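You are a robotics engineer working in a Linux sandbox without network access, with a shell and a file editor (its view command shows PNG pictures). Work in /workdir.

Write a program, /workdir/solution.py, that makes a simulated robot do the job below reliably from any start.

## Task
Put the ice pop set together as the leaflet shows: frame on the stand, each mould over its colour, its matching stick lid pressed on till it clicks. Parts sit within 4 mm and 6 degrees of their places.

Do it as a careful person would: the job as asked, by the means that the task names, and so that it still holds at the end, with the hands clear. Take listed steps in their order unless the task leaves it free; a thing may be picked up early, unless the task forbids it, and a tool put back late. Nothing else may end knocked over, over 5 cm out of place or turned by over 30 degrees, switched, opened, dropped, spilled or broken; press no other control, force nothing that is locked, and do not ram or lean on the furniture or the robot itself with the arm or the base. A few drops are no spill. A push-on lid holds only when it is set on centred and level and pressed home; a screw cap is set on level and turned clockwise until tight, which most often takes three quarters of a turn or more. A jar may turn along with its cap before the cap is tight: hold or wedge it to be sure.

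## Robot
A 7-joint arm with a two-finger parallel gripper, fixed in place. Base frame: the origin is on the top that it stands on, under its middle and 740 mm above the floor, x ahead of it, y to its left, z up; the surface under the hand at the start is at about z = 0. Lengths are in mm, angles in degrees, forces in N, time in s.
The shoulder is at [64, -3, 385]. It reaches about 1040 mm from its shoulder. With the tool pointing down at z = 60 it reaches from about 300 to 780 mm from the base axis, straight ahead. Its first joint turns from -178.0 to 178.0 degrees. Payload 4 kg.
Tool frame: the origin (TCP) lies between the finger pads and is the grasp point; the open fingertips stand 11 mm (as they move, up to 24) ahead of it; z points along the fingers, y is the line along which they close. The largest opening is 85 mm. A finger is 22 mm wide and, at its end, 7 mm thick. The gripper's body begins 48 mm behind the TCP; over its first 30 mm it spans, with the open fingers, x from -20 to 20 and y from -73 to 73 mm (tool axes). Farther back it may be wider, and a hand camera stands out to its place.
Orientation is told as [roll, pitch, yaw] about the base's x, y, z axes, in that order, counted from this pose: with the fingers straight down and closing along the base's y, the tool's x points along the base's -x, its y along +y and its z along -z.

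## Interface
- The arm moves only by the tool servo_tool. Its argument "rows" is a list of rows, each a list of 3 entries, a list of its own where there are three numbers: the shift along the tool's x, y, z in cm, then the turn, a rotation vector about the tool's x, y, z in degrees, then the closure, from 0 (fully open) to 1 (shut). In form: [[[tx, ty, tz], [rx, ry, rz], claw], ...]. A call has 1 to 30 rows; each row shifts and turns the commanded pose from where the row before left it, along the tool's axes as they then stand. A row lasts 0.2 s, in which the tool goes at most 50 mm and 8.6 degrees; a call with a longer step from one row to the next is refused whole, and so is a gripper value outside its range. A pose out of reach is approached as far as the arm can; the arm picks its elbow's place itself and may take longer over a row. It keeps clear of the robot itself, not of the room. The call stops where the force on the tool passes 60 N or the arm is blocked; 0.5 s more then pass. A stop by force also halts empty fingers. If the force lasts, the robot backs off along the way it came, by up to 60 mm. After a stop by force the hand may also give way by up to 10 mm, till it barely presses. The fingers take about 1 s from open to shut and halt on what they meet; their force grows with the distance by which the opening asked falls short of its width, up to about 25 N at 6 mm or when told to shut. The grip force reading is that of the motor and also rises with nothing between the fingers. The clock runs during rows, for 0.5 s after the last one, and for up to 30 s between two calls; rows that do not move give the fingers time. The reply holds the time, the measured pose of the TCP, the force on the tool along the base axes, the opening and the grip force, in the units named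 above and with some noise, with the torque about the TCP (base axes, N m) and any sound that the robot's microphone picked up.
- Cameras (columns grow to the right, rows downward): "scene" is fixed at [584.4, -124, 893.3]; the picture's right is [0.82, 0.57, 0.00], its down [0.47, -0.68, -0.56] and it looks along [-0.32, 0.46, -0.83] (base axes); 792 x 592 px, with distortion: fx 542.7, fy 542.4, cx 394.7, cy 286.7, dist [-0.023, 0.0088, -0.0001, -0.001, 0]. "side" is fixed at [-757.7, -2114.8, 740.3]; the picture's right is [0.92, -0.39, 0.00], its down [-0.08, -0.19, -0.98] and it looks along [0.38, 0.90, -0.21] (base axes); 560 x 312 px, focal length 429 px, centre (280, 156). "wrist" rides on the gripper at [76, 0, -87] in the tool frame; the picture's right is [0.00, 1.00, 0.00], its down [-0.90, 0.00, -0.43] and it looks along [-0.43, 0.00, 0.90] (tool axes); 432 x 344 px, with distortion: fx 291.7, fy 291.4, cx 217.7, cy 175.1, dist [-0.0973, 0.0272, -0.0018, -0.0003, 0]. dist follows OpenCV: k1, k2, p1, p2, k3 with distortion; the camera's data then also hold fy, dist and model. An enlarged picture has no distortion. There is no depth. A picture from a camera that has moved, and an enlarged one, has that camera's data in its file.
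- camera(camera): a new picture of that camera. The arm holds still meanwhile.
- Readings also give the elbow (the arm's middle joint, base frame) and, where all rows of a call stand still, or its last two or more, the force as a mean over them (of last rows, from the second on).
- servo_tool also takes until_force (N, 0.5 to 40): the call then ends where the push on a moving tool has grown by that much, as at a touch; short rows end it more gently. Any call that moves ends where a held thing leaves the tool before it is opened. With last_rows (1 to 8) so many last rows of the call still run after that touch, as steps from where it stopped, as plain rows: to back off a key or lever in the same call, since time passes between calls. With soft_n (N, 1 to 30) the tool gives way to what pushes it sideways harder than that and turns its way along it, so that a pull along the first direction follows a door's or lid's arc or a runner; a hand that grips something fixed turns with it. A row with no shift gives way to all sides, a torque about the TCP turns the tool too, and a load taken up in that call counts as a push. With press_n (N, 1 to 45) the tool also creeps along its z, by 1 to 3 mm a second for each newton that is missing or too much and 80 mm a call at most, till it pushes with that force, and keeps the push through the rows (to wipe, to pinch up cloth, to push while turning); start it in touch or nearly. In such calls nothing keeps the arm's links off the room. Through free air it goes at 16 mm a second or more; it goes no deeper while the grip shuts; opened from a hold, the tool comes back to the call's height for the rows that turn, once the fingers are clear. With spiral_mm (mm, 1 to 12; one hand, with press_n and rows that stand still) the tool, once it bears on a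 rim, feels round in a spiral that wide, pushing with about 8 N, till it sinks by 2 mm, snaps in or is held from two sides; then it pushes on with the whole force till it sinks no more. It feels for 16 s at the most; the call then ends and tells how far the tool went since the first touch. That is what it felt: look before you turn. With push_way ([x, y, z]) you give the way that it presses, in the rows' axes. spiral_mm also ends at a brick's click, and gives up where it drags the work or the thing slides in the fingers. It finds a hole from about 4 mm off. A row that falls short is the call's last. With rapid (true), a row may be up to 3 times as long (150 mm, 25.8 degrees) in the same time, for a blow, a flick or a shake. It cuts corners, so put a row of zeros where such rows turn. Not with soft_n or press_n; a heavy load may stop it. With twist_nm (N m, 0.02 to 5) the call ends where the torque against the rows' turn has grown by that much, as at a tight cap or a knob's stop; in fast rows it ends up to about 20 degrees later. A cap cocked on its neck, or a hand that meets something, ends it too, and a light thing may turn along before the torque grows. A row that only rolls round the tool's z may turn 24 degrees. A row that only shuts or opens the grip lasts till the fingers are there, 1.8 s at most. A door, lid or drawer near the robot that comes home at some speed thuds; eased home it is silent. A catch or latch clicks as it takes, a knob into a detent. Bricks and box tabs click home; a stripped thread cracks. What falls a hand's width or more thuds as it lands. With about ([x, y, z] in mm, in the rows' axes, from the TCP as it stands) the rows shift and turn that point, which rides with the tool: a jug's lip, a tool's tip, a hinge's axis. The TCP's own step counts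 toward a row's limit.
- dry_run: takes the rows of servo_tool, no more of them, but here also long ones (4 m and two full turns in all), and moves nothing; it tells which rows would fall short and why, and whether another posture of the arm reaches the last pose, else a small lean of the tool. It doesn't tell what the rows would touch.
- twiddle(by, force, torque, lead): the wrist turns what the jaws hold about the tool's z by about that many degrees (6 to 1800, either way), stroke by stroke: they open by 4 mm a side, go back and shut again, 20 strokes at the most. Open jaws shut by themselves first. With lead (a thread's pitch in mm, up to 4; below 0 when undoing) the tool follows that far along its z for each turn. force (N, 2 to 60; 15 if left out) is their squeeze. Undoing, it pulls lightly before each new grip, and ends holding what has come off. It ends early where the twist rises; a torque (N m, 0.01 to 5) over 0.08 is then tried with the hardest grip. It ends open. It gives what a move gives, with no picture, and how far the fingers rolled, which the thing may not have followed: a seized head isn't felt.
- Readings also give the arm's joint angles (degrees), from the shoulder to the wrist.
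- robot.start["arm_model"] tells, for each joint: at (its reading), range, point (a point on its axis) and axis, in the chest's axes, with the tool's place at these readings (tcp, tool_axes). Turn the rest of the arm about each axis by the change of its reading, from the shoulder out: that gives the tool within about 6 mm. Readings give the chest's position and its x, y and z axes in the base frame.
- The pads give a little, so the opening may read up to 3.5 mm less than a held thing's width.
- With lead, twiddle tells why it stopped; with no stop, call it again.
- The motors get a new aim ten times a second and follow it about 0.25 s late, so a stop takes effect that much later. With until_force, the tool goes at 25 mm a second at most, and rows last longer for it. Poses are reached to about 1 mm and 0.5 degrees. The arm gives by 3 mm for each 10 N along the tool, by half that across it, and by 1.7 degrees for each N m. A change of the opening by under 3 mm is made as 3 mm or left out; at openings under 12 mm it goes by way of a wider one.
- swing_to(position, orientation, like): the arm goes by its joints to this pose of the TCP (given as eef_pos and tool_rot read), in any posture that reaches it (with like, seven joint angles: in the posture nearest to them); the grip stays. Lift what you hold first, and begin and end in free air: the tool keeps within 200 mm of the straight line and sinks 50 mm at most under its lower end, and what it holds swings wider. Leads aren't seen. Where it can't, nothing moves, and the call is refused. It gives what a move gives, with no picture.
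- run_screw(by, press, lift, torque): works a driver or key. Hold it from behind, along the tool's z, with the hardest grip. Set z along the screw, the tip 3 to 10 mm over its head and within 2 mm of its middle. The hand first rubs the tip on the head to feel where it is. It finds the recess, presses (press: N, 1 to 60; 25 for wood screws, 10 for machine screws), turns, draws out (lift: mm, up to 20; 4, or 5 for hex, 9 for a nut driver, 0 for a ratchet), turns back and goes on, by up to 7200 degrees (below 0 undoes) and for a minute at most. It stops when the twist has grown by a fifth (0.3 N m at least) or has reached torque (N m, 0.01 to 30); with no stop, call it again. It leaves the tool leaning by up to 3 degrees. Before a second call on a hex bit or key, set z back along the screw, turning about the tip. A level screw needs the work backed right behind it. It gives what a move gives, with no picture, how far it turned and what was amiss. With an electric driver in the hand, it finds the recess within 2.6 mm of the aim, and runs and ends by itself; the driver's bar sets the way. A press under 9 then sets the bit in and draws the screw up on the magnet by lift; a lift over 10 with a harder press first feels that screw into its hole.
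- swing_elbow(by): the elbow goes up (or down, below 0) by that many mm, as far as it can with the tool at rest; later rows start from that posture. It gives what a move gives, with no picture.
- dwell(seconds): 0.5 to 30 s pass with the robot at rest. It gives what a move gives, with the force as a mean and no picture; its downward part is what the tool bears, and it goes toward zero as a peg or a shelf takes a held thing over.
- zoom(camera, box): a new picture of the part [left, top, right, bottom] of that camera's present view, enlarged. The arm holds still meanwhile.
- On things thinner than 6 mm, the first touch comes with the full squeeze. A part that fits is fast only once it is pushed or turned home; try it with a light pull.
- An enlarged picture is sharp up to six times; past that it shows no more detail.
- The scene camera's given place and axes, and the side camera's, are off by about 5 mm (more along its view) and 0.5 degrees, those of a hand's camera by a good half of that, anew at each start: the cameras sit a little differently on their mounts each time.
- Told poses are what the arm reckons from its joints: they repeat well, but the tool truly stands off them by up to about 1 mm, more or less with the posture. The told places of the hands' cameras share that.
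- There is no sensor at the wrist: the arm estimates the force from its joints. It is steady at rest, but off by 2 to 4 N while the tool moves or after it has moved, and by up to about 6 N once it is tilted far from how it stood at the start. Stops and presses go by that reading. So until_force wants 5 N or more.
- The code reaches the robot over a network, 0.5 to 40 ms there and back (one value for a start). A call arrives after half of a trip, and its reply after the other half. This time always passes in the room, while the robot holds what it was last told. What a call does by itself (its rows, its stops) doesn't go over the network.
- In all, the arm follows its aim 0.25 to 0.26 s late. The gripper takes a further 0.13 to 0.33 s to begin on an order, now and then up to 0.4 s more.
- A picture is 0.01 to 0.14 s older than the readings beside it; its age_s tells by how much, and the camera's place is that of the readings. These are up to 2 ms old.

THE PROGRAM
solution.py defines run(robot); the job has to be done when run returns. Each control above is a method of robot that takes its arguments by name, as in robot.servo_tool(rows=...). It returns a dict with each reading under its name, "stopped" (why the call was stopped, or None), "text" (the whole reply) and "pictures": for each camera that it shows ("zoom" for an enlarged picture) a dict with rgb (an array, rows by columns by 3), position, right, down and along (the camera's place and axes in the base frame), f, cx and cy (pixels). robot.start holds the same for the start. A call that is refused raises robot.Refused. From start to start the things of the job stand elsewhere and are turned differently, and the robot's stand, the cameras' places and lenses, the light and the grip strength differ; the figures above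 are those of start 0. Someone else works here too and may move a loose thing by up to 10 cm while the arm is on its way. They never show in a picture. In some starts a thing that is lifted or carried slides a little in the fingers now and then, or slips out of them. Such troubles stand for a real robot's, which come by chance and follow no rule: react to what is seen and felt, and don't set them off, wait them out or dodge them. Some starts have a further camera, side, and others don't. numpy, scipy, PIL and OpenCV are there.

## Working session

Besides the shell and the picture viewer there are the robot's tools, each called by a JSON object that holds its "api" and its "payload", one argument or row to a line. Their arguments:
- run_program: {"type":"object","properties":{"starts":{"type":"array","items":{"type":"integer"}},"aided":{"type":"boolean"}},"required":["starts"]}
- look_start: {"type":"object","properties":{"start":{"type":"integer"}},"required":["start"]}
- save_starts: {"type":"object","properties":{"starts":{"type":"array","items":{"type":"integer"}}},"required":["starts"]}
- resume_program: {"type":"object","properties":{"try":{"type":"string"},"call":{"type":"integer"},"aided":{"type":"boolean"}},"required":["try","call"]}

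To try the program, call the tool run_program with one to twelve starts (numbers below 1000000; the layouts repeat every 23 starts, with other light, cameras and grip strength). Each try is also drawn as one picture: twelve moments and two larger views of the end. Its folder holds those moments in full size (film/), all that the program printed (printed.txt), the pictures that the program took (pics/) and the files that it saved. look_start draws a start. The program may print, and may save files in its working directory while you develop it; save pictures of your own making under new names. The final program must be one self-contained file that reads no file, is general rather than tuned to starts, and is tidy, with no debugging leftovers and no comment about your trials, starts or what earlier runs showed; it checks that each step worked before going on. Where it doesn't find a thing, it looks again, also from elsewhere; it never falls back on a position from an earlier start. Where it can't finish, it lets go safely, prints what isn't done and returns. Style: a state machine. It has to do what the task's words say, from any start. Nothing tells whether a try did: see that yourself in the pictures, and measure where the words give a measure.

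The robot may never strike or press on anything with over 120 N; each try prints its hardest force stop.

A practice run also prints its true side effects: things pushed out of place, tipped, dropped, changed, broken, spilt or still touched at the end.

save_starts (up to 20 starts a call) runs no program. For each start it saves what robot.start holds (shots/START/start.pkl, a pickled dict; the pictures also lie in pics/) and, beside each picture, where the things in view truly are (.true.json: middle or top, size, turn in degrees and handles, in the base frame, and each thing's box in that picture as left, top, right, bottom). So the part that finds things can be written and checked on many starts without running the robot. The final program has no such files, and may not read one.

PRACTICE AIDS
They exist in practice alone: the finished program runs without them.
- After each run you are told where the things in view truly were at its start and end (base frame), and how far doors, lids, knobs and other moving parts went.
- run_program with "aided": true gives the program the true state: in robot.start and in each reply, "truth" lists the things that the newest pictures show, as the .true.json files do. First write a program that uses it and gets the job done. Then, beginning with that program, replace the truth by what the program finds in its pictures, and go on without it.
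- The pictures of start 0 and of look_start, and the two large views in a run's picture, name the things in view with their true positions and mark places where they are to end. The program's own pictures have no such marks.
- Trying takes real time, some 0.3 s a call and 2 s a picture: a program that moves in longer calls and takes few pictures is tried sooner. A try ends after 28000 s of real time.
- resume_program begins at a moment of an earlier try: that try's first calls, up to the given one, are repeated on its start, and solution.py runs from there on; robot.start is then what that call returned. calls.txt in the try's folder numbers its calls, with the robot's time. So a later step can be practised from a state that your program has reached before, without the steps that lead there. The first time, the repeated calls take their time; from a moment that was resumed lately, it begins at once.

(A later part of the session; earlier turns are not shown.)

{"api": "run_program", "payload": {
  "starts": [2,3,5,6,8,11],
  "aided": true
}}

```text
start 2: the program ran to its end; ended at 457 s after 449 calls; force stops 0; side effects: none; picture: runs/027_start2/film.png
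truly, at the start (base frame, mm): white frame middle [405.0, 370.0, 34.0], turned -90.0 degrees; red pop mould middle [469.0, 727.0, 57.0], turned -34.0 degrees; orange pop mould middle [184.0, 673.0, 57.0], turned 129.0 degrees; yellow pop mould middle [435.0, 629.0, 57.0], turned -4.0 degrees; green pop mould middle [357.0, 665.0, 57.0], turned 91.0 degrees; blue pop mould middle [353.0, 741.0, 57.0], turned -107.0 degrees; purple pop mould middle [168.0, 527.0, 57.0], turned 72.0 degrees; red stick lid middle [245.0, 50.0, 66.0], turned -90.0 degrees; orange stick lid middle [395.0, 135.0, 66.0], turned -90.0 degrees; yellow stick lid middle [320.0, 135.0, 66.0], turned -90.0 degrees; green stick lid middle [395.0, 50.0, 66.0], turned -90.0 degrees; blue stick lid middle [245.0, 135.0, 66.0], turned -90.0 degrees; purple stick lid middle [320.0, 50.0, 66.0], turned -90.0 degrees; steel stand middle [225.0, 370.0, 43.0], turned -90.0 degrees; grey prep board middle [300.0, 370.0, 36.0], turned -90.0 degrees; leaflet middle [596.0, 462.0, 133.0], turned -90.0 degrees
truly, at the end (base frame, mm): white frame middle [225.0, 370.0, 72.0], turned -90.0 degrees; red pop mould middle [262.0, 437.0, 65.0], turned -90.0 degrees; orange pop mould middle [261.0, 371.0, 65.0], turned 90.0 degrees; yellow pop mould middle [261.0, 302.0, 65.0], turned 89.0 degrees; green pop mould middle [189.0, 438.0, 65.0], turned 90.0 degrees; blue pop mould middle [189.0, 369.0, 65.0], turned -90.0 degrees; purple pop mould middle [189.0, 302.0, 65.0], turned 89.0 degrees; red stick lid middle [262.0, 437.0, 94.0], turned -90.0 degrees; orange stick lid middle [261.0, 371.0, 94.0], turned -90.0 degrees; yellow stick lid middle [261.0, 302.0, 94.0], turned -90.0 degrees; green stick lid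 middle [189.0, 438.0, 94.0], turned -90.0 degrees; blue stick lid middle [189.0, 369.0, 94.0], turned -90.0 degrees; purple stick lid middle [189.0, 302.0, 94.0], turned -91.0 degrees; steel stand middle [225.0, 370.0, 43.0], turned -90.0 degrees; grey prep board middle [300.0, 370.0, 36.0], turned -90.0 degrees; leaflet middle [596.0, 462.0, 133.0], turned -90.0 degrees
The ice pop set is put together.

start 3: the program ran to its end; ended at 548 s after 476 calls; force stops 0; side effects: none; picture: runs/027_start3/film.png
truly, at the start (base frame, mm): white frame middle [455.0, 220.0, 34.0], turned -90.0 degrees; red pop mould middle [370.0, 455.0, 57.0], turned -90.0 degrees; orange pop mould middle [196.0, 472.0, 57.0], turned -137.0 degrees; yellow pop mould middle [526.0, 459.0, 57.0], turned 162.0 degrees; green pop mould middle [438.0, 601.0, 57.0], turned -74.0 degrees; blue pop mould middle [336.0, 617.0, 57.0], turned 61.0 degrees; purple pop mould middle [261.0, 617.0, 57.0], turned -142.0 degrees; red stick lid middle [295.0, -100.0, 66.0], turned -90.0 degrees; orange stick lid middle [445.0, -15.0, 66.0], turned -90.0 degrees; yellow stick lid middle [370.0, -15.0, 66.0], turned -90.0 degrees; green stick lid middle [445.0, -100.0, 66.0], turned -90.0 degrees; blue stick lid middle [295.0, -15.0, 66.0], turned -90.0 degrees; purple stick lid middle [370.0, -100.0, 66.0], turned -90.0 degrees; steel stand middle [275.0, 220.0, 43.0], turned -90.0 degrees
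truly, at the end (base frame, mm): white frame middle [267.0, 158.0, 72.0], turned -100.0 degrees; red pop mould middle [409.0, 355.0, 57.0], turned -180.0 degrees; orange pop mould middle [301.0, 151.0, 65.0], turned -99.0 degrees; yellow pop mould middle [292.0, 86.0, 65.0], turned -99.0 degrees; green pop mould middle [243.0, 230.0, 65.0], turned -100.0 degrees; blue pop mould middle [230.0, 165.0, 65.0], turned -100.0 degrees; purple pop mould middle [220.0, 95.0, 65.0], turned -99.0 degrees; red stick lid middle [295.0, -100.0, 66.0], turned -90.0 degrees; orange stick lid middle [301.0, 151.0, 94.0], turned 81.0 degrees; yellow stick lid middle [292.0, 86.0, 94.0], turned 81.0 degrees; green stick lid middle [243.0, 230.0, 94.0], turned 81.0 degrees; blue stick lid middle [230.0, 165.0, 94.0], turned -99.0 degrees; purple stick lid middle [220.0, 95.0, 94.0], turned 81.0 degrees; grey prep board middle [350.0, 220.0, 36.0], turned -90.0 degrees; steel stand middle [267.0, 158.0, 43.0], turned -99.0 degrees; leaflet middle [663.0, 222.0, 133.0], turned -89.0 degrees
Not done: red mould, red lid

start 5: the program ran to its end; ended at 533 s after 452 calls; force stops 0; side effects: none; picture: runs/027_start5/film.png
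truly, at the start (base frame, mm): white frame middle [455.0, 220.0, 34.0], turned -90.0 degrees; red pop mould middle [306.0, 590.0, 57.0], turned 127.0 degrees; orange pop mould middle [215.0, 435.0, 57.0], turned -158.0 degrees; yellow pop mould middle [445.0, 621.0, 57.0], turned 80.0 degrees; green pop mould middle [518.0, 502.0, 57.0], turned -166.0 degrees; blue pop mould middle [372.0, 591.0, 57.0], turned -166.0 degrees; purple pop mould middle [227.0, 513.0, 57.0], turned 2.0 degrees; red stick lid middle [295.0, -100.0, 66.0], turned -90.0 degrees; orange stick lid middle [445.0, -15.0, 66.0], turned -90.0 degrees; yellow stick lid middle [370.0, -15.0, 66.0], turned -90.0 degrees; green stick lid middle [445.0, -100.0, 66.0], turned -90.0 degrees; blue stick lid middle [295.0, -15.0, 66.0], turned -90.0 degrees; purple stick lid middle [370.0, -100.0, 66.0], turned -90.0 degrees; steel stand middle [275.0, 220.0, 43.0], turned -90.0 degrees; grey prep board middle [350.0, 220.0, 36.0], turned -90.0 degrees
truly, at the end (base frame, mm): white frame middle [276.0, 221.0, 72.0], turned -90.0 degrees; red pop mould middle [312.0, 288.0, 65.0], turned 90.0 degrees; orange pop mould middle [313.0, 221.0, 65.0], turned -90.0 degrees; yellow pop mould middle [311.0, 152.0, 65.0], turned 90.0 degrees; green pop mould middle [240.0, 289.0, 65.0], turned -90.0 degrees; blue pop mould middle [240.0, 220.0, 65.0], turned -90.0 degrees; purple pop mould middle [239.0, 154.0, 65.0], turned 90.0 degrees; red stick lid middle [312.0, 288.0, 94.0], turned 90.0 degrees; orange stick lid middle [313.0, 221.0, 94.0], turned 90.0 degrees; yellow stick lid middle [311.0, 152.0, 94.0], turned 90.0 degrees; green stick lid middle [240.0, 289.0, 94.0], turned 89.0 degrees; blue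 stick lid middle [240.0, 220.0, 94.0], turned -89.0 degrees; purple stick lid middle [239.0, 154.0, 94.0], turned 90.0 degrees; steel stand middle [275.0, 220.0, 43.0], turned -90.0 degrees; grey prep board middle [350.0, 220.0, 36.0], turned -90.0 degrees; leaflet middle [659.0, 181.0, 133.0], turned -88.0 degrees
The ice pop set is put together.

start 6: the program ran to its end; ended at 552 s after 489 calls; force stops 0; side effects: none; picture: runs/027_start6/film.png
truly, at the start (base frame, mm): white frame middle [619.0, 46.0, 34.0], turned -135.0 degrees; red pop mould middle [725.0, 272.0, 57.0], turned -135.0 degrees; orange pop mould middle [603.0, 393.0, 57.0], turned 62.0 degrees; yellow pop mould middle [635.0, 269.0, 57.0], turned 35.0 degrees; green pop mould middle [788.0, 433.0, 57.0], turned 29.0 degrees; blue pop mould middle [964.0, 189.0, 11.0], turned 58.0 degrees; purple pop mould middle [672.0, 325.0, 57.0], turned -135.0 degrees; red stick lid middle [279.0, -67.0, 66.0], turned -135.0 degrees; orange stick lid middle [445.0, -113.0, 66.0], turned -135.0 degrees; yellow stick lid middle [392.0, -60.0, 66.0], turned -135.0 degrees; green stick lid middle [385.0, -173.0, 66.0], turned -135.0 degrees; blue stick lid middle [339.0, -7.0, 66.0], turned -135.0 degrees; purple stick lid middle [332.0, -120.0, 66.0], turned -135.0 degrees; leaflet middle [713.0, -146.0, 133.0], turned -133.0 degrees; grey prep board middle [544.0, 120.0, 36.0], turned -135.0 degrees; steel stand middle [491.0, 173.0, 43.0], turned -135.0 degrees
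truly, at the end (base frame, mm): white frame middle [493.0, 173.0, 72.0], turned -135.0 degrees; red pop mould middle [566.0, 197.0, 65.0], turned -135.0 degrees; orange pop mould middle [518.0, 146.0, 65.0], turned 45.0 degrees; yellow pop mould middle [469.0, 99.0, 65.0], turned 46.0 degrees; green pop mould middle [516.0, 247.0, 65.0], turned 45.0 degrees; blue pop mould middle [469.0, 199.0, 65.0], turned 45.0 degrees; purple pop mould middle [420.0, 150.0, 65.0], turned -135.0 degrees; red stick lid middle [566.0, 197.0, 94.0], turned -135.0 degrees; orange stick lid middle [518.0, 146.0, 94.0], turned -135.0 degrees; yellow stick lid middle [469.0, 99.0, 94.0], turned -134.0 degrees; green stick lid middle [516.0, 247.0, 94.0], turned -135.0 degrees; blue stick lid middle [469.0, 199.0, 94.0], turned -135.0 degrees; purple stick lid middle [420.0, 150.0, 94.0], turned -135.0 degrees; steel stand middle [492.0, 173.0, 43.0], turned -135.0 degrees; grey prep board middle [545.0, 120.0, 36.0], turned -135.0 degrees
The ice pop set is put together.

start 8: the program ran to its end; ended at 802 s after 692 calls; force stops 0; side effects: none; picture: runs/027_start8/film.png
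truly, at the start (base frame, mm): white frame middle [455.0, 220.0, 34.0], turned -90.0 degrees; red pop mould middle [400.0, 691.0, 11.0], turned 7.0 degrees; orange pop mould middle [207.0, 474.0, 57.0], turned -93.0 degrees; yellow pop mould middle [472.0, 571.0, 57.0], turned -71.0 degrees; green pop mould middle [517.0, 503.0, 57.0], turned 38.0 degrees; blue pop mould middle [326.0, 691.0, 21.0], turned 98.0 degrees; purple pop mould middle [261.0, 394.0, 57.0], turned 110.0 degrees; red stick lid middle [295.0, -100.0, 66.0], turned -90.0 degrees; orange stick lid middle [445.0, -15.0, 66.0], turned -90.0 degrees; yellow stick lid middle [370.0, -15.0, 66.0], turned -90.0 degrees; green stick lid middle [445.0, -100.0, 66.0], turned -90.0 degrees; blue stick lid middle [295.0, -15.0, 66.0], turned -90.0 degrees; purple stick lid middle [370.0, -100.0, 66.0], turned -90.0 degrees; steel stand middle [275.0, 220.0, 43.0], turned -90.0 degrees
truly, at the end (base frame, mm): white frame middle [249.0, 211.0, 72.0], turned -103.0 degrees; red pop mould middle [300.0, 270.0, 65.0], turned -103.0 degrees; orange pop mould middle [285.0, 203.0, 65.0], turned -103.0 degrees; yellow pop mould middle [269.0, 136.0, 65.0], turned -103.0 degrees; green pop mould middle [231.0, 286.0, 65.0], turned 77.0 degrees; blue pop mould middle [214.0, 219.0, 65.0], turned -103.0 degrees; purple pop mould middle [199.0, 154.0, 65.0], turned 76.0 degrees; red stick lid middle [300.0, 270.0, 94.0], turned 76.0 degrees; orange stick lid middle [285.0, 203.0, 94.0], turned 76.0 degrees; yellow stick lid middle [269.0, 136.0, 94.0], turned 76.0 degrees; green stick lid middle [231.0, 286.0, 94.0], turned 76.0 degrees; blue stick lid middle [214.0, 219.0, 94.0], turned -104.0 degrees;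 purple stick lid middle [199.0, 154.0, 94.0], turned 77.0 degrees; steel stand middle [249.0, 211.0, 43.0], turned -103.0 degrees; grey prep board middle [350.0, 220.0, 36.0], turned -90.0 degrees; leaflet middle [657.0, 113.0, 133.0], turned -90.0 degrees
The ice pop set is put together.

start 11: the program ran to its end; ended at 547 s after 487 calls; force stops 0; side effects: none; picture: runs/027_start11/film.png
truly, at the start (base frame, mm): white frame middle [405.0, 270.0, 34.0], turned -90.0 degrees; red pop mould middle [371.0, 673.0, 57.0], turned -167.0 degrees; orange pop mould middle [218.0, 439.0, 57.0], turned 162.0 degrees; yellow pop mould middle [295.0, 545.0, 57.0], turned -125.0 degrees; green pop mould middle [278.0, 677.0, 57.0], turned 148.0 degrees; blue pop mould middle [443.0, 607.0, 57.0], turned -25.0 degrees; purple pop mould middle [162.0, 598.0, 57.0], turned 89.0 degrees; red stick lid middle [245.0, -50.0, 66.0], turned -90.0 degrees; orange stick lid middle [395.0, 35.0, 66.0], turned -90.0 degrees; yellow stick lid middle [320.0, 35.0, 66.0], turned -90.0 degrees; green stick lid middle [395.0, -50.0, 66.0], turned -90.0 degrees; blue stick lid middle [245.0, 35.0, 66.0], turned -90.0 degrees; purple stick lid middle [320.0, -50.0, 66.0], turned -90.0 degrees; steel stand middle [225.0, 270.0, 43.0], turned -90.0 degrees; grey prep board middle [300.0, 270.0, 36.0], turned -90.0 degrees
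truly, at the end (base frame, mm): white frame middle [224.0, 271.0, 72.0], turned -90.0 degrees; red pop mould middle [261.0, 338.0, 65.0], turned -90.0 degrees; orange pop mould middle [261.0, 269.0, 65.0], turned -90.0 degrees; yellow pop mould middle [261.0, 201.0, 65.0], turned -90.0 degrees; green pop mould middle [188.0, 340.0, 65.0], turned 90.0 degrees; blue pop mould middle [190.0, 271.0, 65.0], turned 90.0 degrees; purple pop mould middle [187.0, 202.0, 65.0], turned 90.0 degrees; red stick lid middle [261.0, 338.0, 94.0], turned -89.0 degrees; orange stick lid middle [261.0, 269.0, 94.0], turned -90.0 degrees; yellow stick lid middle [261.0, 201.0, 94.0], turned -90.0 degrees; green stick lid middle [188.0, 340.0, 94.0], turned 90.0 degrees; blue stick lid middle [190.0, 271.0, 94.0], turned -90.0 degrees; purple stick lid middle [187.0, 202.0, 94.0], turned 91.0 degrees; steel stand middle [225.0, 270.0, 43.0], turned -90.0 degrees; grey prep board middle [300.0, 270.0, 36.0], turned -90.0 degrees; leaflet middle [605.0, 294.0, 133.0], turned -89.0 degrees
The ice pop set is put together.
```

```bash
cd /workdir; for s in 2 3 5 6 8 11; do echo "== $s"; grep -E "INJECTED|review|^[a-z_]+:|Traceback|MOVED|gone" runs/027_start$s/log.txt | cut -c1-220 | head -24; done
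```

```text
== 2
      #46 INJECTED stand belief shift 33 at 151, held True
carry: stopped in row 6: the held thing left the tool
#62 71s cpu0 review stand [224.6 370.1  22.1   0.    0.  -90. ] true [225.0, 370.0, 43.0] frame lost
      #114 INJECTED orange mould belief shift 99 at 315
      #118 gone {'orange mould'}
      #168 INJECTED purple mould belief shift 49 at 330
      #173 gone {'purple mould'}
carry: stopped in row 8: the held thing left the tool
#284 289s cpu1 review stand [224.5 369.7  22.2   0.    0.  -89.9] true [225.0, 370.0, 43.0] frame [224.8 369.8  72. ] y89.9 t0.0 ERR [-0.2 -0.2 -0. ] -0.1 tilt 0
== 3
      #96 INJECTED stand belief shift 60 at 245, held False
carry: the arm did not get to its pose
recover: the arm did not get to its pose
      #115 ! MOVED white frame [275.0, 221.0, 72.0] y-90.0 t0 -> [273.0, 197.0, 72.0] y-94.0 t0
      #115 ! MOVED orange pop mould [312.0, 222.0, 65.0] y-90.0 t0 -> [309.0, 193.0, 68.0] y-94.0 t13
      #115 ! MOVED yellow pop mould [312.0, 154.0, 65.0] y-90.0 t0 -> [305.0, 128.0, 65.0] y-94.0 t0
      #115 ! MOVED steel stand [275.0, 220.0, 43.0] y-90.0 t0 -> [273.0, 197.0, 43.0] y-94.0 t0
carry: the arm did not get to its pose
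recover: the arm did not get to its pose
      #147 INJECTED red mould belief shift 40 at 356
      #152 gone {'red mould'}
      #165 INJECTED stand belief shift 53 at 258, held False
carry: the arm did not get to its pose
recover: the arm did not get to its pose
      #182 ! MOVED white frame [272.0, 192.0, 72.0] y-94.0 t0 -> [267.0, 157.0, 72.0] y-99.0 t0
      #182 ! MOVED orange pop mould [308.0, 190.0, 65.0] y-93.0 t0 -> [303.0, 152.0, 65.0] y-99.0 t0
      #182 ! MOVED yellow pop mould [304.0, 123.0, 65.0] y-94.0 t0 -> [292.0, 85.0, 65.0] y-99.0 t0
      #182 ! MOVED steel stand [272.0, 193.0, 43.0] y-94.0 t0 -> [267.0, 158.0, 43.0] y-99.0 t0
carry: the arm did not get to its pose
recover: the arm did not get to its pose
carry: the arm did not get to its pose
recover: the arm did not get to its pose
carry: stopped in row 6: the held thing left the tool
      #256 gone {'yellow mould', 'orange mould'}
== 5
      #66 INJECTED stand belief shift 70 at 70, held True
#87 96s cpu1 review stand [274.9 218.7  22.6   0.1   0.1 -89.9] true [275.0, 220.0, 43.0] frame [275.6 219.2  72.4] y90.0 t0.0 ERR [ 0.6 -0.8  0.4] 0.0 tilt 0
      #234 INJECTED stand belief shift 53 at 175, held True
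      #239 gone {'green mould', 'orange mould', 'blue mould', 'purple mould', 'red mould'}
      #250 gone {'yellow lid'}
#253 287s cpu1 review stand [275.1 219.2  22.8   0.2   0.  -90. ] true [275.0, 220.0, 43.0] frame [275.5 218.8  72.6] y90.1 t0.0 ERR [-0.5 -1.2  0.6] 0.1 tilt 0
      #277 INJECTED stand belief shift 26 at 78, held False
      #290 gone {'red mould'}
carry: stopped in row 16: the held thing left the tool
      #297 gone {'green mould', 'blue mould'}
      #300 gone {'orange lid', 'purple mould', 'yellow lid'}
#300 348s cpu1 review stand [274.8 220.5  22.8   0.2   0.1 -90.1] true [275.0, 220.0, 43.0] frame [275.4 219.2  72.7] y90.1 t0.0 ERR [-0.6 -0.8  0.7] 0.1 tilt 0
== 6
      #176 INJECTED blue mould belief shift 73 at 15
      #180 gone {'blue mould'}
      #200 INJECTED stand belief shift 45 at 0, held True
carry: the arm did not get to its pose
recover: the arm did not get to its pose
carry: the arm did not get to its pose
recover: the arm did not get to its pose
carry: the arm did not get to its pose
recover: the arm did not get to its pose
      #275 INJECTED blue mould belief shift 97 at 83
      #280 gone {'blue mould'}
      #283 gone {'purple mould', 'orange mould', 'red mould', 'yellow mould'}
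#298 353s cpu1 review stand [ 492.1  173.2   22.1    0.1   -0.  -135. ] true [491.0, 173.0, 43.0] frame [493.  173.2  72.2] y45.1 t0.0 ERR [1.  0.2 0.2] 0.1 tilt 0
== 8
      #38 INJECTED stand belief shift 70 at 192, held False
#68 80s cpu0 review stand [274.1 219.7  22.3  -0.   -0.  -90.3] true [275.0, 220.0, 43.0] frame [454.8 219.6  34.4] y89.5 t0.1 ERR [-1.2  0.6  0.4] -0.5 tilt 0
carry: stopped in row 2: the held thing left the tool
#87 98s cpu0 review stand [273.9 220.3  22.6  -0.    0.  -90.2] true [275.0, 220.0, 43.0] frame lost
carry: stopped in row 2: the held thing left the tool
#118 123s cpu0 review stand [273.7 220.3  22.7   0.    0.  -90.2] true [275.0, 220.0, 43.0] frame lost
carry: stopped in row 4: the held thing left the tool
      #187 ! MOVED purple pop mould [261.0, 394.0, 57.0] y110.0 t0 -> [282.0, 389.0, 57.0] y53.0 t0
#190 193s cpu1 review stand [274.7 220.2  22.7   0.    0.  -90.3] true [275.0, 220.0, 43.0] frame [275.2 221.1  72.9] y89.8 t0.0 ERR [-0.8  0.1  0.9] -0.2 tilt 0
      #193 gone {'purple mould'}
      #215 INJECTED stand belief shift 70 at 227, held False
carry: the arm did not get to its pose
recover: the arm did not get to its pose
carry: the arm did not get to its pose
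recover: the arm did not get to its pose
      #275 INJECTED stand belief shift 65 at 285, held True
      #280 ! MOVED white frame [276.0, 221.0, 72.0] y-90.0 t0 -> [248.0, 210.0, 72.0] y-103.0 t0
      #280 ! MOVED yellow pop mould [311.0, 154.0, 65.0] y-90.0 t0 -> [266.0, 135.0, 68.0] y-100.0 t19
      #280 ! MOVED steel stand [275.0, 220.0, 43.0] y-90.0 t0 -> [249.0, 210.0, 43.0] y-103.0 t0
      #293 gone {'yellow mould'}
#296 307s cpu1 review stand [ 246.9  209.    23.    -0.1   -0.1 -103.6] true [249.0, 210.0, 43.0] frame [247.6 209.8  73.2] y76.5 t0.0 ERR [-0.4 -0.2  1.2] -0.5 tilt 0
carry: stopped in row 12: the held thing left the tool
#516 592s cpu1 review stand [ 247.8  209.8   22.9   -0.    -0.  -103.6] true [249.0, 211.0, 43.0] frame [248.7 210.6  72.8] y76.5 t0.1 ERR [-0.3 -0.4  0.8] -0.5 tilt 0
== 11
      #66 INJECTED stand belief shift 46 at 304, held True
#87 95s cpu1 review stand [224.8 269.3  22.6   0.    0.  -89.9] true [225.0, 270.0, 43.0] frame [224.7 269.3  72.6] y90.0 t0.0 ERR [-0.3 -0.7  0.6] 0.0 tilt 0
      #145 INJECTED stand belief shift 66 at 26, held False
carry: the arm did not get to its pose
recover: the arm did not get to its pose
      #177 gone {'red mould'}
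      #180 gone {'yellow mould', 'orange mould'}
#183 198s cpu1 review stand [224.6 269.1  22.6   0.1  -0.1 -89.9] true [225.0, 270.0, 43.0] frame [224.6 269.6  72.6] y90.1 t0.0 ERR [-0.4 -0.4  0.6] 0.1 tilt 0
      #268 INJECTED stand belief shift 17 at 148, held False
      #281 gone {'orange mould', 'red mould'}
      #292 gone {'green mould'}
#295 321s cpu1 review stand [225.  269.1  22.5   0.1  -0.1 -89.9] true [225.0, 270.0, 43.0] frame [224.1 270.7  72.5] y90.3 t0.0 ERR [ 0.1 -0.3  0.5] 0.3 tilt 0
carry: stopped in row 18: the held thing left the tool
#333 362s cpu1 review stand [225.  269.1  22.5   0.1  -0.1 -89.9] true [225.0, 270.0, 43.0] frame [224.  269.8  72.6] y90.1 t0.0 ERR [ 0.  -0.2  0.6] 0.1 tilt 0
```

```bash
cd /workdir; awk '/#9[0-9] /,0' runs/027_start3/log.txt | cut -c1-230 | head -90
```

```text
#91 102s cpu0 carry slid [-0.1 -0.1  0.  -0.  -0.7 -0. ] [310.8 220.6 119.8] y90.5 t0.9 ERR [-0.2 -0.4  0.8] -0.5 tilt 0 0.91/0.58
#92 105s cpu0 lower left [0.1 0.5 0.9] F [ 0.8 -1.1 -0.4]
#95 107s cpu0 check [312.1 222.4  64.5] y90.4 t0.0 ERR [ 0.1  0.4 -0.5] 0.4 tilt 0 0.98/1.00
#96 107s cpu0 plan red mould w24 lean0 open46 c3 final True [310. 289.  22.]
      #96 INJECTED stand belief shift 60 at 245, held False
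#100 110s cpu0 approach [370.  455.3  56.4] y89.9 t0.1 ERR [ 0.   0.3 -0.6] -0.1 tilt 0 0.97/1.00
#104 114s cpu0 take w23.6 bias [0.5 0.1 0.1 0.  0.1 0. ] 0.94/0.58
      #109 ! move off [1.4 4.3 3.4] 2.0 joints [50.5, 26.8, 9.9, 128.5, -13.7, 24.0, 51.0] F [1.28 9.85 6.17]
carry: the arm did not get to its pose
      #111 ! move off [-1.8 -5.1 -4.4] 1.6 joints [52.2, 25.9, 11.8, 127.6, -12.1, 27.2, 49.0] F [ 1.28  1.53 -0.57]
recover: the arm did not get to its pose
#112 122s cpu0 replan red mould w24 lean0 open46 c4 final False [410. 354.  14.]
      #115 ! MOVED white frame [275.0, 221.0, 72.0] y-90.0 t0 -> [273.0, 197.0, 72.0] y-94.0 t0
      #115 ! MOVED orange pop mould [312.0, 222.0, 65.0] y-90.0 t0 -> [309.0, 193.0, 68.0] y-94.0 t13
      #115 ! MOVED yellow pop mould [312.0, 154.0, 65.0] y-90.0 t0 -> [305.0, 128.0, 65.0] y-94.0 t0
      #115 ! MOVED steel stand [275.0, 220.0, 43.0] y-90.0 t0 -> [273.0, 197.0, 43.0] y-94.0 t0
#116 130s cpu3 carry slid [-1.   0.1  0.5  0.   4.1  0. ] [411.1 352.9 111.8] y0.4 t4.1 ERR [ 0.1 -1.1 -1.2] 0.4 tilt 4 0.86/0.65 0.08/0.78
#117 133s cpu0 lower left [ 0.9  0.1 -1.1] F [0.  0.  1.1]
#120 135s cpu0 check [411.6 353.9  56.5] y0.1 t0.0 ERR [ 0.6 -1.1 -0.5] 0.1 tilt 0 0.98/1.00
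#121 135s cpu0 plan red mould w24 lean0 open46 c3 final True [297. 227.  22.]
#126 139s cpu0 approach [411.5 353.6  56.4] y0.1 t0.0 ERR [ 0.5 -1.4 -0.6] 0.1 tilt 0 0.97/1.00
#130 144s cpu0 take w23.6 bias [-0.3  0.2  0.5  0.1  0.3  0. ] 0.91/0.60
      #135 ! move off [1.6 4.9 3.7] 2.3 joints [50.2, 26.7, 9.4, 128.6, -13.3, 23.7, 51.0] F [ 1.35 10.81  5.14]
carry: the arm did not get to its pose
      #137 ! move off [-2.1 -5.1 -4.2] 1.6 joints [51.7, 25.7, 11.2, 127.8, -11.8, 27.0, 49.2] F [ 0.07  2.09 -1.34]
recover: the arm did not get to its pose
#138 152s cpu0 replan red mould w24 lean0 open46 c3 final False [410. 354.  14.]
#142 159s cpu3 carry slid [-0.2 -0.1  0.3 -0.   0.3 -0. ] [410.3 352.5 110.3] y0.0 t0.7 ERR [ 1.3 -0.5  0.3] 0.0 tilt 1 0.90/0.60 0.07/0.83
#143 162s cpu0 lower left [ 0.2 -1.  -0.1] F [-0.3 -0.9  0.7]
#146 164s cpu0 check [409.7 352.5  56.5] y0.1 t0.0 ERR [ 0.7 -1.5 -0.5] 0.1 tilt 0 0.98/1.00
#147 164s cpu0 plan red mould w24 lean0 open46 c3 final True [297. 227.  22.]
      #147 INJECTED red mould belief shift 40 at 356
      #152 gone {'red mould'}
#152 168s cpu0 approach lost 0.22/1.00
#164 176s cpu1 choose red mould [409.5 352.8  56.1] y-0.7 t0.1 ERR [ 0.5 -1.2 -0.9] -0.7 tilt 0 0.86/1.00 0.65/1.00 0.83/1.00
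#165 176s cpu0 plan red mould w24 lean0 open46 c3 final True [297. 227.  22.]
      #165 INJECTED stand belief shift 53 at 258, held False
#168 178s cpu0 approach [409.7 352.3  56.2] y-0.0 t0.1 ERR [ 0.7 -1.7 -0.8] -0.0 tilt 0 0.98/1.00
#172 183s cpu0 take w23.6 bias [-0.   0.2  0.2  0.1  0.4  0. ] 0.91/0.58
      #176 ! move off [2.1 5.  1.8] 1.9 joints [37.1, 21.2, -2.4, 134.9, -0.3, 22.3, 49.2] F [2.31 7.41 1.1 ]
carry: the arm did not get to its pose
      #178 ! move off [-2.  -4.6 -2. ] 2.0 joints [38.3, 19.8, -1.4, 133.3, 0.5, 27.0, 47.8] F [ 0.54 -1.66 -1.14]
recover: the arm did not get to its pose
#179 191s cpu0 replan red mould w24 lean0 open46 c3 final False [410. 354.  14.]
      #182 ! MOVED white frame [272.0, 192.0, 72.0] y-94.0 t0 -> [267.0, 157.0, 72.0] y-99.0 t0
      #182 ! MOVED orange pop mould [308.0, 190.0, 65.0] y-93.0 t0 -> [303.0, 152.0, 65.0] y-99.0 t0
      #182 ! MOVED yellow pop mould [304.0, 123.0, 65.0] y-94.0 t0 -> [292.0, 85.0, 65.0] y-99.0 t0
      #182 ! MOVED steel stand [272.0, 193.0, 43.0] y-94.0 t0 -> [267.0, 158.0, 43.0] y-99.0 t0
#183 198s cpu2 carry slid [ 0.   0.  -0.1  0.   0.2  0. ] [410.3 354.8 113.3] y0.3 t0.4 ERR [ 1.3 -1.2 -0.7] 0.3 tilt 1 0.88/0.58 0.06/0.83
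#184 200s cpu0 lower left [ 0.3 -0.2 -4.2] F [ 1.3 -0.9  2.8]
#187 202s cpu0 check [410.  353.8  56.4] y0.5 t0.0 ERR [ 1.  -1.2 -0.6] 0.5 tilt 0 0.96/1.00
#188 202s cpu0 plan red mould w24 lean0 open46 c4 final True [277. 181.  22.]
#193 206s cpu0 approach [410.  353.   56.4] y0.3 t0.1 ERR [ 1.  -2.  -0.6] 0.3 tilt 0 0.96/1.00
#197 211s cpu0 take w23.6 bias [0.  0.3 0.5 0.1 0.3 0.1] 0.90/0.60
      #202 ! move off [ 0.3 -0.1  5.7] 0.3 joints [38.8, 23.7, -1.1, 134.8, 1.5, 21.8, 46.5] F [-2.45 -1.29 16.  ]
carry: the arm did not get to its pose
      #204 ! move off [-0.3  0.  -6.1] 0.3 joints [38.5, 22.4, -1.4, 134.8, 1.5, 22.8, 46.6] F [-0.18 -0.18 -1.  ]
recover: the arm did not get to its pose
#205 220s cpu0 replan red mould w24 lean0 open46 c3 final False [410. 354.  14.]
#209 227s cpu3 carry slid [-0.  -0.  -0.6 -0.   0.3 -0. ] [408.7 355.2 113.6] y0.2 t0.4 ERR [ 1.7 -0.8 -0.4] 0.2 tilt 0 0.88/0.58 0.07/0.82
#210 230s cpu0 lower left [-0.8 -0.1 -0.2] F [ 0.4  0.  -0.5]
#213 232s cpu0 check [408.4 354.1  56.5] y0.5 t0.0 ERR [ 0.4 -0.9 -0.5] 0.5 tilt 0 0.97/1.00
#214 232s cpu0 plan red mould w24 lean0 open46 c4 final True [277. 181.  22.]
#219 236s cpu0 approach [408.5 354.4  56.5] y0.3 t0.0 ERR [ 0.5 -0.6 -0.5] 0.3 tilt 0 0.98/1.00
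#223 240s cpu0 take w23.6 bias [0.4 0.2 1.2 0.1 0.3 0. ] 0.91/0.60
      #228 ! move off [0.7 0.2 6. ] 0.1 joints [37.5, 23.7, -2.6, 134.8, 2.6, 21.5, 45.5] F [-0.53 -3.57 18.  ]
carry: the arm did not get to its pose
      #230 ! move off [-0.5 -0.3 -6.3] 0.1 joints [37.2, 22.6, -2.8, 134.6, 2.5, 22.7, 45.6] F [ 0.56 -0.67 -1.  ]
recover: the arm did not get to its pose
#231 249s cpu0 replan red mould w24 lean0 open46 c3 final False [410. 354.  14.]
#235 256s cpu3 carry slid [ 0.2  0.  -0.6  0.  -0.2 -0. ] [409.1 354.6 111.8] y0.2 t0.6 ERR [ 1.1 -0.4  0.8] 0.2 tilt 0 0.87/0.58 0.06/0.83
#236 259s cpu0 lower left [-0.1  0.4  0.4] F [ 0.7 -0.1  1.1]
#239 262s cpu0 check [410.4 354.1  56.5] y0.5 t0.0 ERR [ 1.4 -0.9 -0.5] 0.5 tilt 0 0.98/1.00
#240 262s cpu0 plan purple mould w44 lean24 open66 c43 final True [200.  48.  22.]
#245 266s cpu0 approach [261.5 614.7  55.9] y38.3 t0.1 ERR [ 0.5 -2.3 -1.1] 0.3 tilt 0 0.93/1.00
#249 271s cpu0 take w43.6 bias [-1.8 -0.1  2.3 -0.3  0.2  0.1] 0.83/0.73
      #252 ! stopped in row 6: the held thing left the tool; the commanded pose is now the measured one {} [339.5, 405.1, 208.3] [0.7, 1.0, -0.1] 17.3
      #252 ! move off [134.7 357.1  -0. ] 35.3 joints [58.8, 38.8, 22.3, 95.7, -37.8, 56.4, -53.3] F [ 0.7  1.  -0.1]
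carry: stopped in row 6: the held thing left the tool
      #256 gone {'yellow mould', 'orange mould'}
#259 281s cpu1 review stand [266.1 156.4  21.8   0.2   0.1 -99.6] true [267.0, 158.0, 43.0] frame [266.5 156.2  71.5] y80.7 t0.0 ERR [-0.5 -0.8 -0.5] -0.3 tilt 0
#271 295s cpu1 choose purple mould [376.2 526.6  38.2] y115.8 t88.6 ERR [ 0.2 -1.4 -0.8] -0.2 tilt 89 0.00/0.25 0.87/1.00 0.70/1.00
#272 295s cpu2 plan purple mould w44 lean75 open66 c110 final False [214. 489.  14.]
#276 301s cpu0 approach [375.9 527.1  38.5] y116.2 t88.6 ERR [-0.1 -0.9 -0.5] 0.2 tilt 89 0.84/1.00
#280 306s cpu0 take w43.9 bias [ 0.9  0.1 -0.  -0.1 -1.5  0.2] 0.77/0.97
#285 314s cpu3 carry slid [-0.2  0.   0.1 -0.   0.4  0. ] [214.1 489.2 112.3] y179.9 t0.4 ERR [0.1 0.2 0.3] 0.9 tilt 1 0.82/1.00 0.37/0.91
#286 317s cpu0 lower left [-0.6  0.1 -0.1] F [-0.3  1.5  3.8]
#289 320s cpu0 check [213.3 488.5  56.5] y179.4 t0.0 ERR [-0.7  0.5 -0.5] 0.4 tilt 0 0.90/1.00
#290 320s cpu0 plan purple mould w24 lean16 open46 c21 final True [220.  95.  22.]
#295 326s cpu0 approach [215.5 487.4  56.4] y179.5 t0.1 ERR [ 1.5 -0.6 -0.6] 0.5 tilt 0 0.92/1.00
```

```bash
cd /workdir; cat src/50_plan.py
```

```text
# ------------------------------------------------------------------------------------ planning

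HOVER = 45.0            # the hand stops this far above a grip to look again
RELEASE_GAP = 9         # by this much the jaws open to let go
SKEWS = [skew for angle in (-12, 12, -24, 24) for skew in ((angle, 0), (0, angle))]
OVERSHOOT = 6.0         # how far below its target a part is lowered if it touches nothing


@dataclasses.dataclass(eq=False)
class Grip:
    """T is the tool's pose in the part's axes; firm grips are fit for the last step of a part."""
    T: np.ndarray
    width: int
    cost: float
    firm: bool


@dataclasses.dataclass
class Move:
    """One carry: take with the tool at pick, jaws first at opening; go along legs; set the part down at target."""
    grip: Grip
    pick: np.ndarray
    opening: int
    legs: list
    target: np.ndarray
    final: bool
    cost: float


@functools.cache
def grips(shape):
    """All grips on a shape, with the tool leaning about the line along which the jaws close."""
    found = []
    leans = (0, 8, 16, 24, 32) + (() if shape is FRAME else (40, 50, 60, 75, 90, 105, 120, 135, 145, 160, 180))
    for (width, cost, hold), lean, depth in itertools.product(shape.holds, leans, (11.5, 9, 6.5, 4, 1.5)):
        for side, flip in itertools.product({lean, -lean}, (0, 180)):
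            T = hold @ turn(z=flip) @ turn(y=side) @ pose(TOOL_DOWN) @ shift(z=depth - fingertip(width))
            if min(clearance(apply(T, hand_skin(width + 6)), shape.boxes, 2),
                   clearance(apply(inverse(T), shape.skin), finger_boxes(width + 6), 2)) > 1.2:
                firm = shape is FRAME or (cost < 15 and lean <= 32 and depth > 5)
                found.append(Grip(T, width, cost + 0.6 * min(lean, 60) + 0.1 * lean + 2.5 * (11.5 - depth), firm))
    return sorted(found, key=lambda grip: grip.cost)


def route(A, B, skin, obstacles, margin=14.0):
    """The lowest way from A to B, as three legs (up, across, down), or None."""
    heights = sorted((A[2, 3], B[2, 3]))
    for height in [heights[0], *np.arange(heights[0] + 16, heights[1], 24), *np.arange(heights[1], 520, 16)]:
        top_a, top_b = (lifted(T, max(0.0, height - T[2, 3])) for T in (A, B))
        if min(clearance(apply(T, skin), obstacles, margin) for T in (top_a, top_b)) < margin:
            continue
        way = swing(top_a, top_b, 16, 4)
        spans = [np.linalg.norm(wrist_of(T)) for T in [top_a, *way]]
        if max(spans) > 731:
            return None
        if min(spans) > 246 and clearance(np.vstack([apply(T, skin) for T in way]), obstacles, margin) >= margin:
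            legs = [(A, top_a, glide), (top_a, top_b, swing), (top_b, B, glide)]
            return [path(start, end, 40) for start, end, path in legs if max(gap(start, end)) > 0.05]
    return None


def loaded_skin(shape, grip_pose, width):
    return np.vstack([hand_skin(width), apply(inverse(grip_pose), shape.skin)])


def admissible(T):
    """Whether the tool points downwards, with the line of its jaws not too steep."""
    return T[2, 2] < -0.25 and abs(T[2, 1]) < 0.82


class Planner:
    """Finds the next carry for one part."""

    def __init__(self, world, part):
        self.world, self.part = world, part
        self.obstacles = world.obstacles(part)
        self.loose = [box for other in world.parts if other is not part and other.colour for box in other.boxes()]
        self.goals = [(0, world.goal(part) @ turn(z=angle)) for angle in (0, 180)]
        self.rise = part.shape.entry + 25

    def effort(self, T, width, opening, rise):
        """The cost of coming down from rise to T and working the jaws there; infinite if it cannot be done."""
        if not admissible(T):
            return math.inf
        above = lifted(backed(T, HOVER), rise - HOVER)
        cost = strain(T) + strain(above) + 0.5 * max(0.0, angle_between(T[:3, 2], -UP) - 50) + 40 * abs(T[2, 1])
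        if cost == math.inf:
            return cost
        passing = [above] + [backed(T, distance) for distance in (0, 12, 28, 50)]
        points = np.vstack([apply(T, hand_skin(width))] + [apply(P, hand_skin(opening)) for P in passing])
        if clearance(points, self.obstacles, 2) < 1.5:
            return math.inf
        return cost + 3 * (8 - clearance(points, self.loose, 8))

    def room(self, T, opening):
        """How far the fingers keep from the part itself as they come down to T."""
        skin = apply(self.part.T, self.part.shape.skin)
        passing = np.vstack([apply(inverse(backed(T, distance)), skin) for distance in (3, 10, 18, 28)])
        return clearance(passing, finger_boxes(opening), 4)

    def picks(self, skews):
        """The ways to take the part: cost, grip, tool pose and opening.

        A skew swivels or rolls the tool against the grip; closing the jaws then turns the part by as much.
        """
        found = []
        for grip, (swivel, roll) in itertools.product(grips(self.part.shape), skews):
            if len(found) >= 60:
                break
            T = self.part.T @ grip.T
            touch = apply(T, (0, 0, 15))
            T = shift(*touch) @ turn(*(swivel * UP + roll * unit(np.cross(UP, T[:3, 1])))) @ shift(*-touch) @ T
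            failures = sum(np.less(gap(T, failed), (15, 20)).all() for failed in self.part.failed_picks)
            if failures > 1 or not admissible(T):
                continue
            for spare, penalty in ((22, 0), (14, 5), (36, 8), (9, 14), (6, 30)):
                opening = min(84, grip.width + spare)
                cost = self.effort(T, grip.width, opening, 90)
                if cost < math.inf and (room := self.room(T, opening)) > 1:
                    cost += grip.cost + penalty + abs(swivel) + 2 * abs(roll) + 40 * failures + 8 * (4 - room)
                    found.append((cost, grip, T, opening))
                    break
        return found

    def placing(self, grip, target):
        return self.effort(target @ grip.T, grip.width, grip.width + RELEASE_GAP, self.rise)

    def best(self, picks, targets, final):
        """The cheapest move with one of the picks to one of the targets, which come with their costs."""
        best = None
        pairs = sorted(itertools.product(picks, targets), key=lambda pair: pair[0][0] + pair[1][0])
        for (cost, grip, pick, opening), (extra, target) in pairs:
            if best is not None and cost + extra > best.cost - 8:
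                break
            cost += extra + self.placing(grip, target)
            if cost < (math.inf if best is None else best.cost):
                skin = loaded_skin(self.part.shape, grip.T, grip.width)
                legs = route(pick, lifted(target @ grip.T, self.rise - 12), skin, self.obstacles)
                if legs is not None:
                    best = Move(grip, pick, opening, legs, target, final, cost)
        return best

    def spots(self):
        """Free places on the board, with their costs."""
        board, found = self.world.board, []
        things = [box for box in self.obstacles if box.corners()[:, 2].max() > BOARD_TOP + 1]
        for x, y in itertools.product(range(-135, 136, 15), range(-360, 361, 15)):
            point = apply(board, (x, y, BOARD_TOP))
            room = clearance(point[None] + (0, 0, 6), things, 75)
            if room > 38:
                away = abs(np.linalg.norm(point[:2] - SHOULDER[:2]) - 500)
                found.append((75 - room + 0.04 * away + 0.02 * np.linalg.norm(point - self.part.middle()), point))
        distinct = []
        for cost, point in sorted(found, key=lambda spot: spot[0]):
            if all(np.linalg.norm(point - other) > 50 for _, other in distinct):
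                distinct.append((cost, point))
        return distinct[:5]

    def set_downs(self, rest):
        """Poses in which the part can be left on the board in a steady attitude, with their costs."""
        shape, found = self.part.shape, []
        corners = apply(rest, np.vstack(shape.pieces))
        base = shift(*-(corners.min(axis=0) + corners.max(axis=0))[:2] / 2, -corners[:, 2].min()) @ rest
        for (cost, point), yaw in itertools.product(self.spots, range(0, 360, 30)):
            T = shift(*point) @ turn(z=yaw + heading(self.world.board[:3, 0])) @ base
            if clearance(apply(lifted(T, 6), shape.skin), self.obstacles, 5) > 3:
                found.append((cost, T))
        return found

    def upright(self):
        """Poses in which the part can be left standing for a firm grip, with their costs.

        A lid stands crosswise on its mould, with its stick inside, or any way round in its hole in the holder.
        """
        if self.part.shape is LID:
            found = [(0, T @ turn(z=angle) @ shift(z=PLUG_DEPTH)) for _, T in self.goals for angle in range(45, 136, 15)]
            home = self.part.home
            in_holder = home is not None and home[2, 2] > 0.99
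            return found + ([(15, home @ turn(z=angle)) for angle in range(0, 360, 20)] if in_holder else [])
        plain = [grip for grip in grips(self.part.shape) if grip.cost == 0]
        return [(cost, T) for cost, T in self.set_downs(np.eye(4))
                if any(self.effort(T @ grip.T, grip.width, grip.width + 22, 90) < 15 for grip in plain)]

    def lying(self, rest):
        """Poses in which the part can be left lying, with the cost of standing it upright from there."""
        targets, righting, found = self.set_downs(rest), [], []
        for grip in grips(self.part.shape) if targets else ():
            if apply(targets[0][1] @ grip.T, hand_skin(grip.width))[:, 2].min() > BOARD_TOP:
                costs = (extra + self.placing(grip, T) for extra, T in self.upright)
                righting.append((grip.cost + next(filter(math.isfinite, costs), math.inf), grip))
        for extra, T in targets:
            least = math.inf
            for cost, grip in righting:
                if cost < least:
                    least = min(least, cost + self.effort(T @ grip.T, grip.width, grip.width + 22, 90))
            if least < math.inf:
                found += [(extra + least, T), (extra + least, T @ turn(z=180))]
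        return found

    def onwards(self, picks):
        """A move to the part's place or, failing that, one that stands it upright."""
        move = self.best([pick for pick in picks if pick[1].firm], self.goals, True)
        return move if move or self.part.shape is FRAME else self.best(picks, self.upright, False)

    def laid_down(self, picks):
        """A move that lays the part on its side where it can be taken onwards."""
        rests = [rest for rest in self.part.shape.rests if picks and abs(rest[2, 2]) < 0.9]
        return self.best(picks, [target for rest in rests for target in self.lying(rest)], False)

    def next_move(self):
        picks = self.picks([(0, 0)])
        move = self.onwards(picks) or self.laid_down(picks)
        if move is None:
            picks = self.picks(SKEWS)
            move = self.laid_down(picks) or self.onwards(picks)
        return move
```

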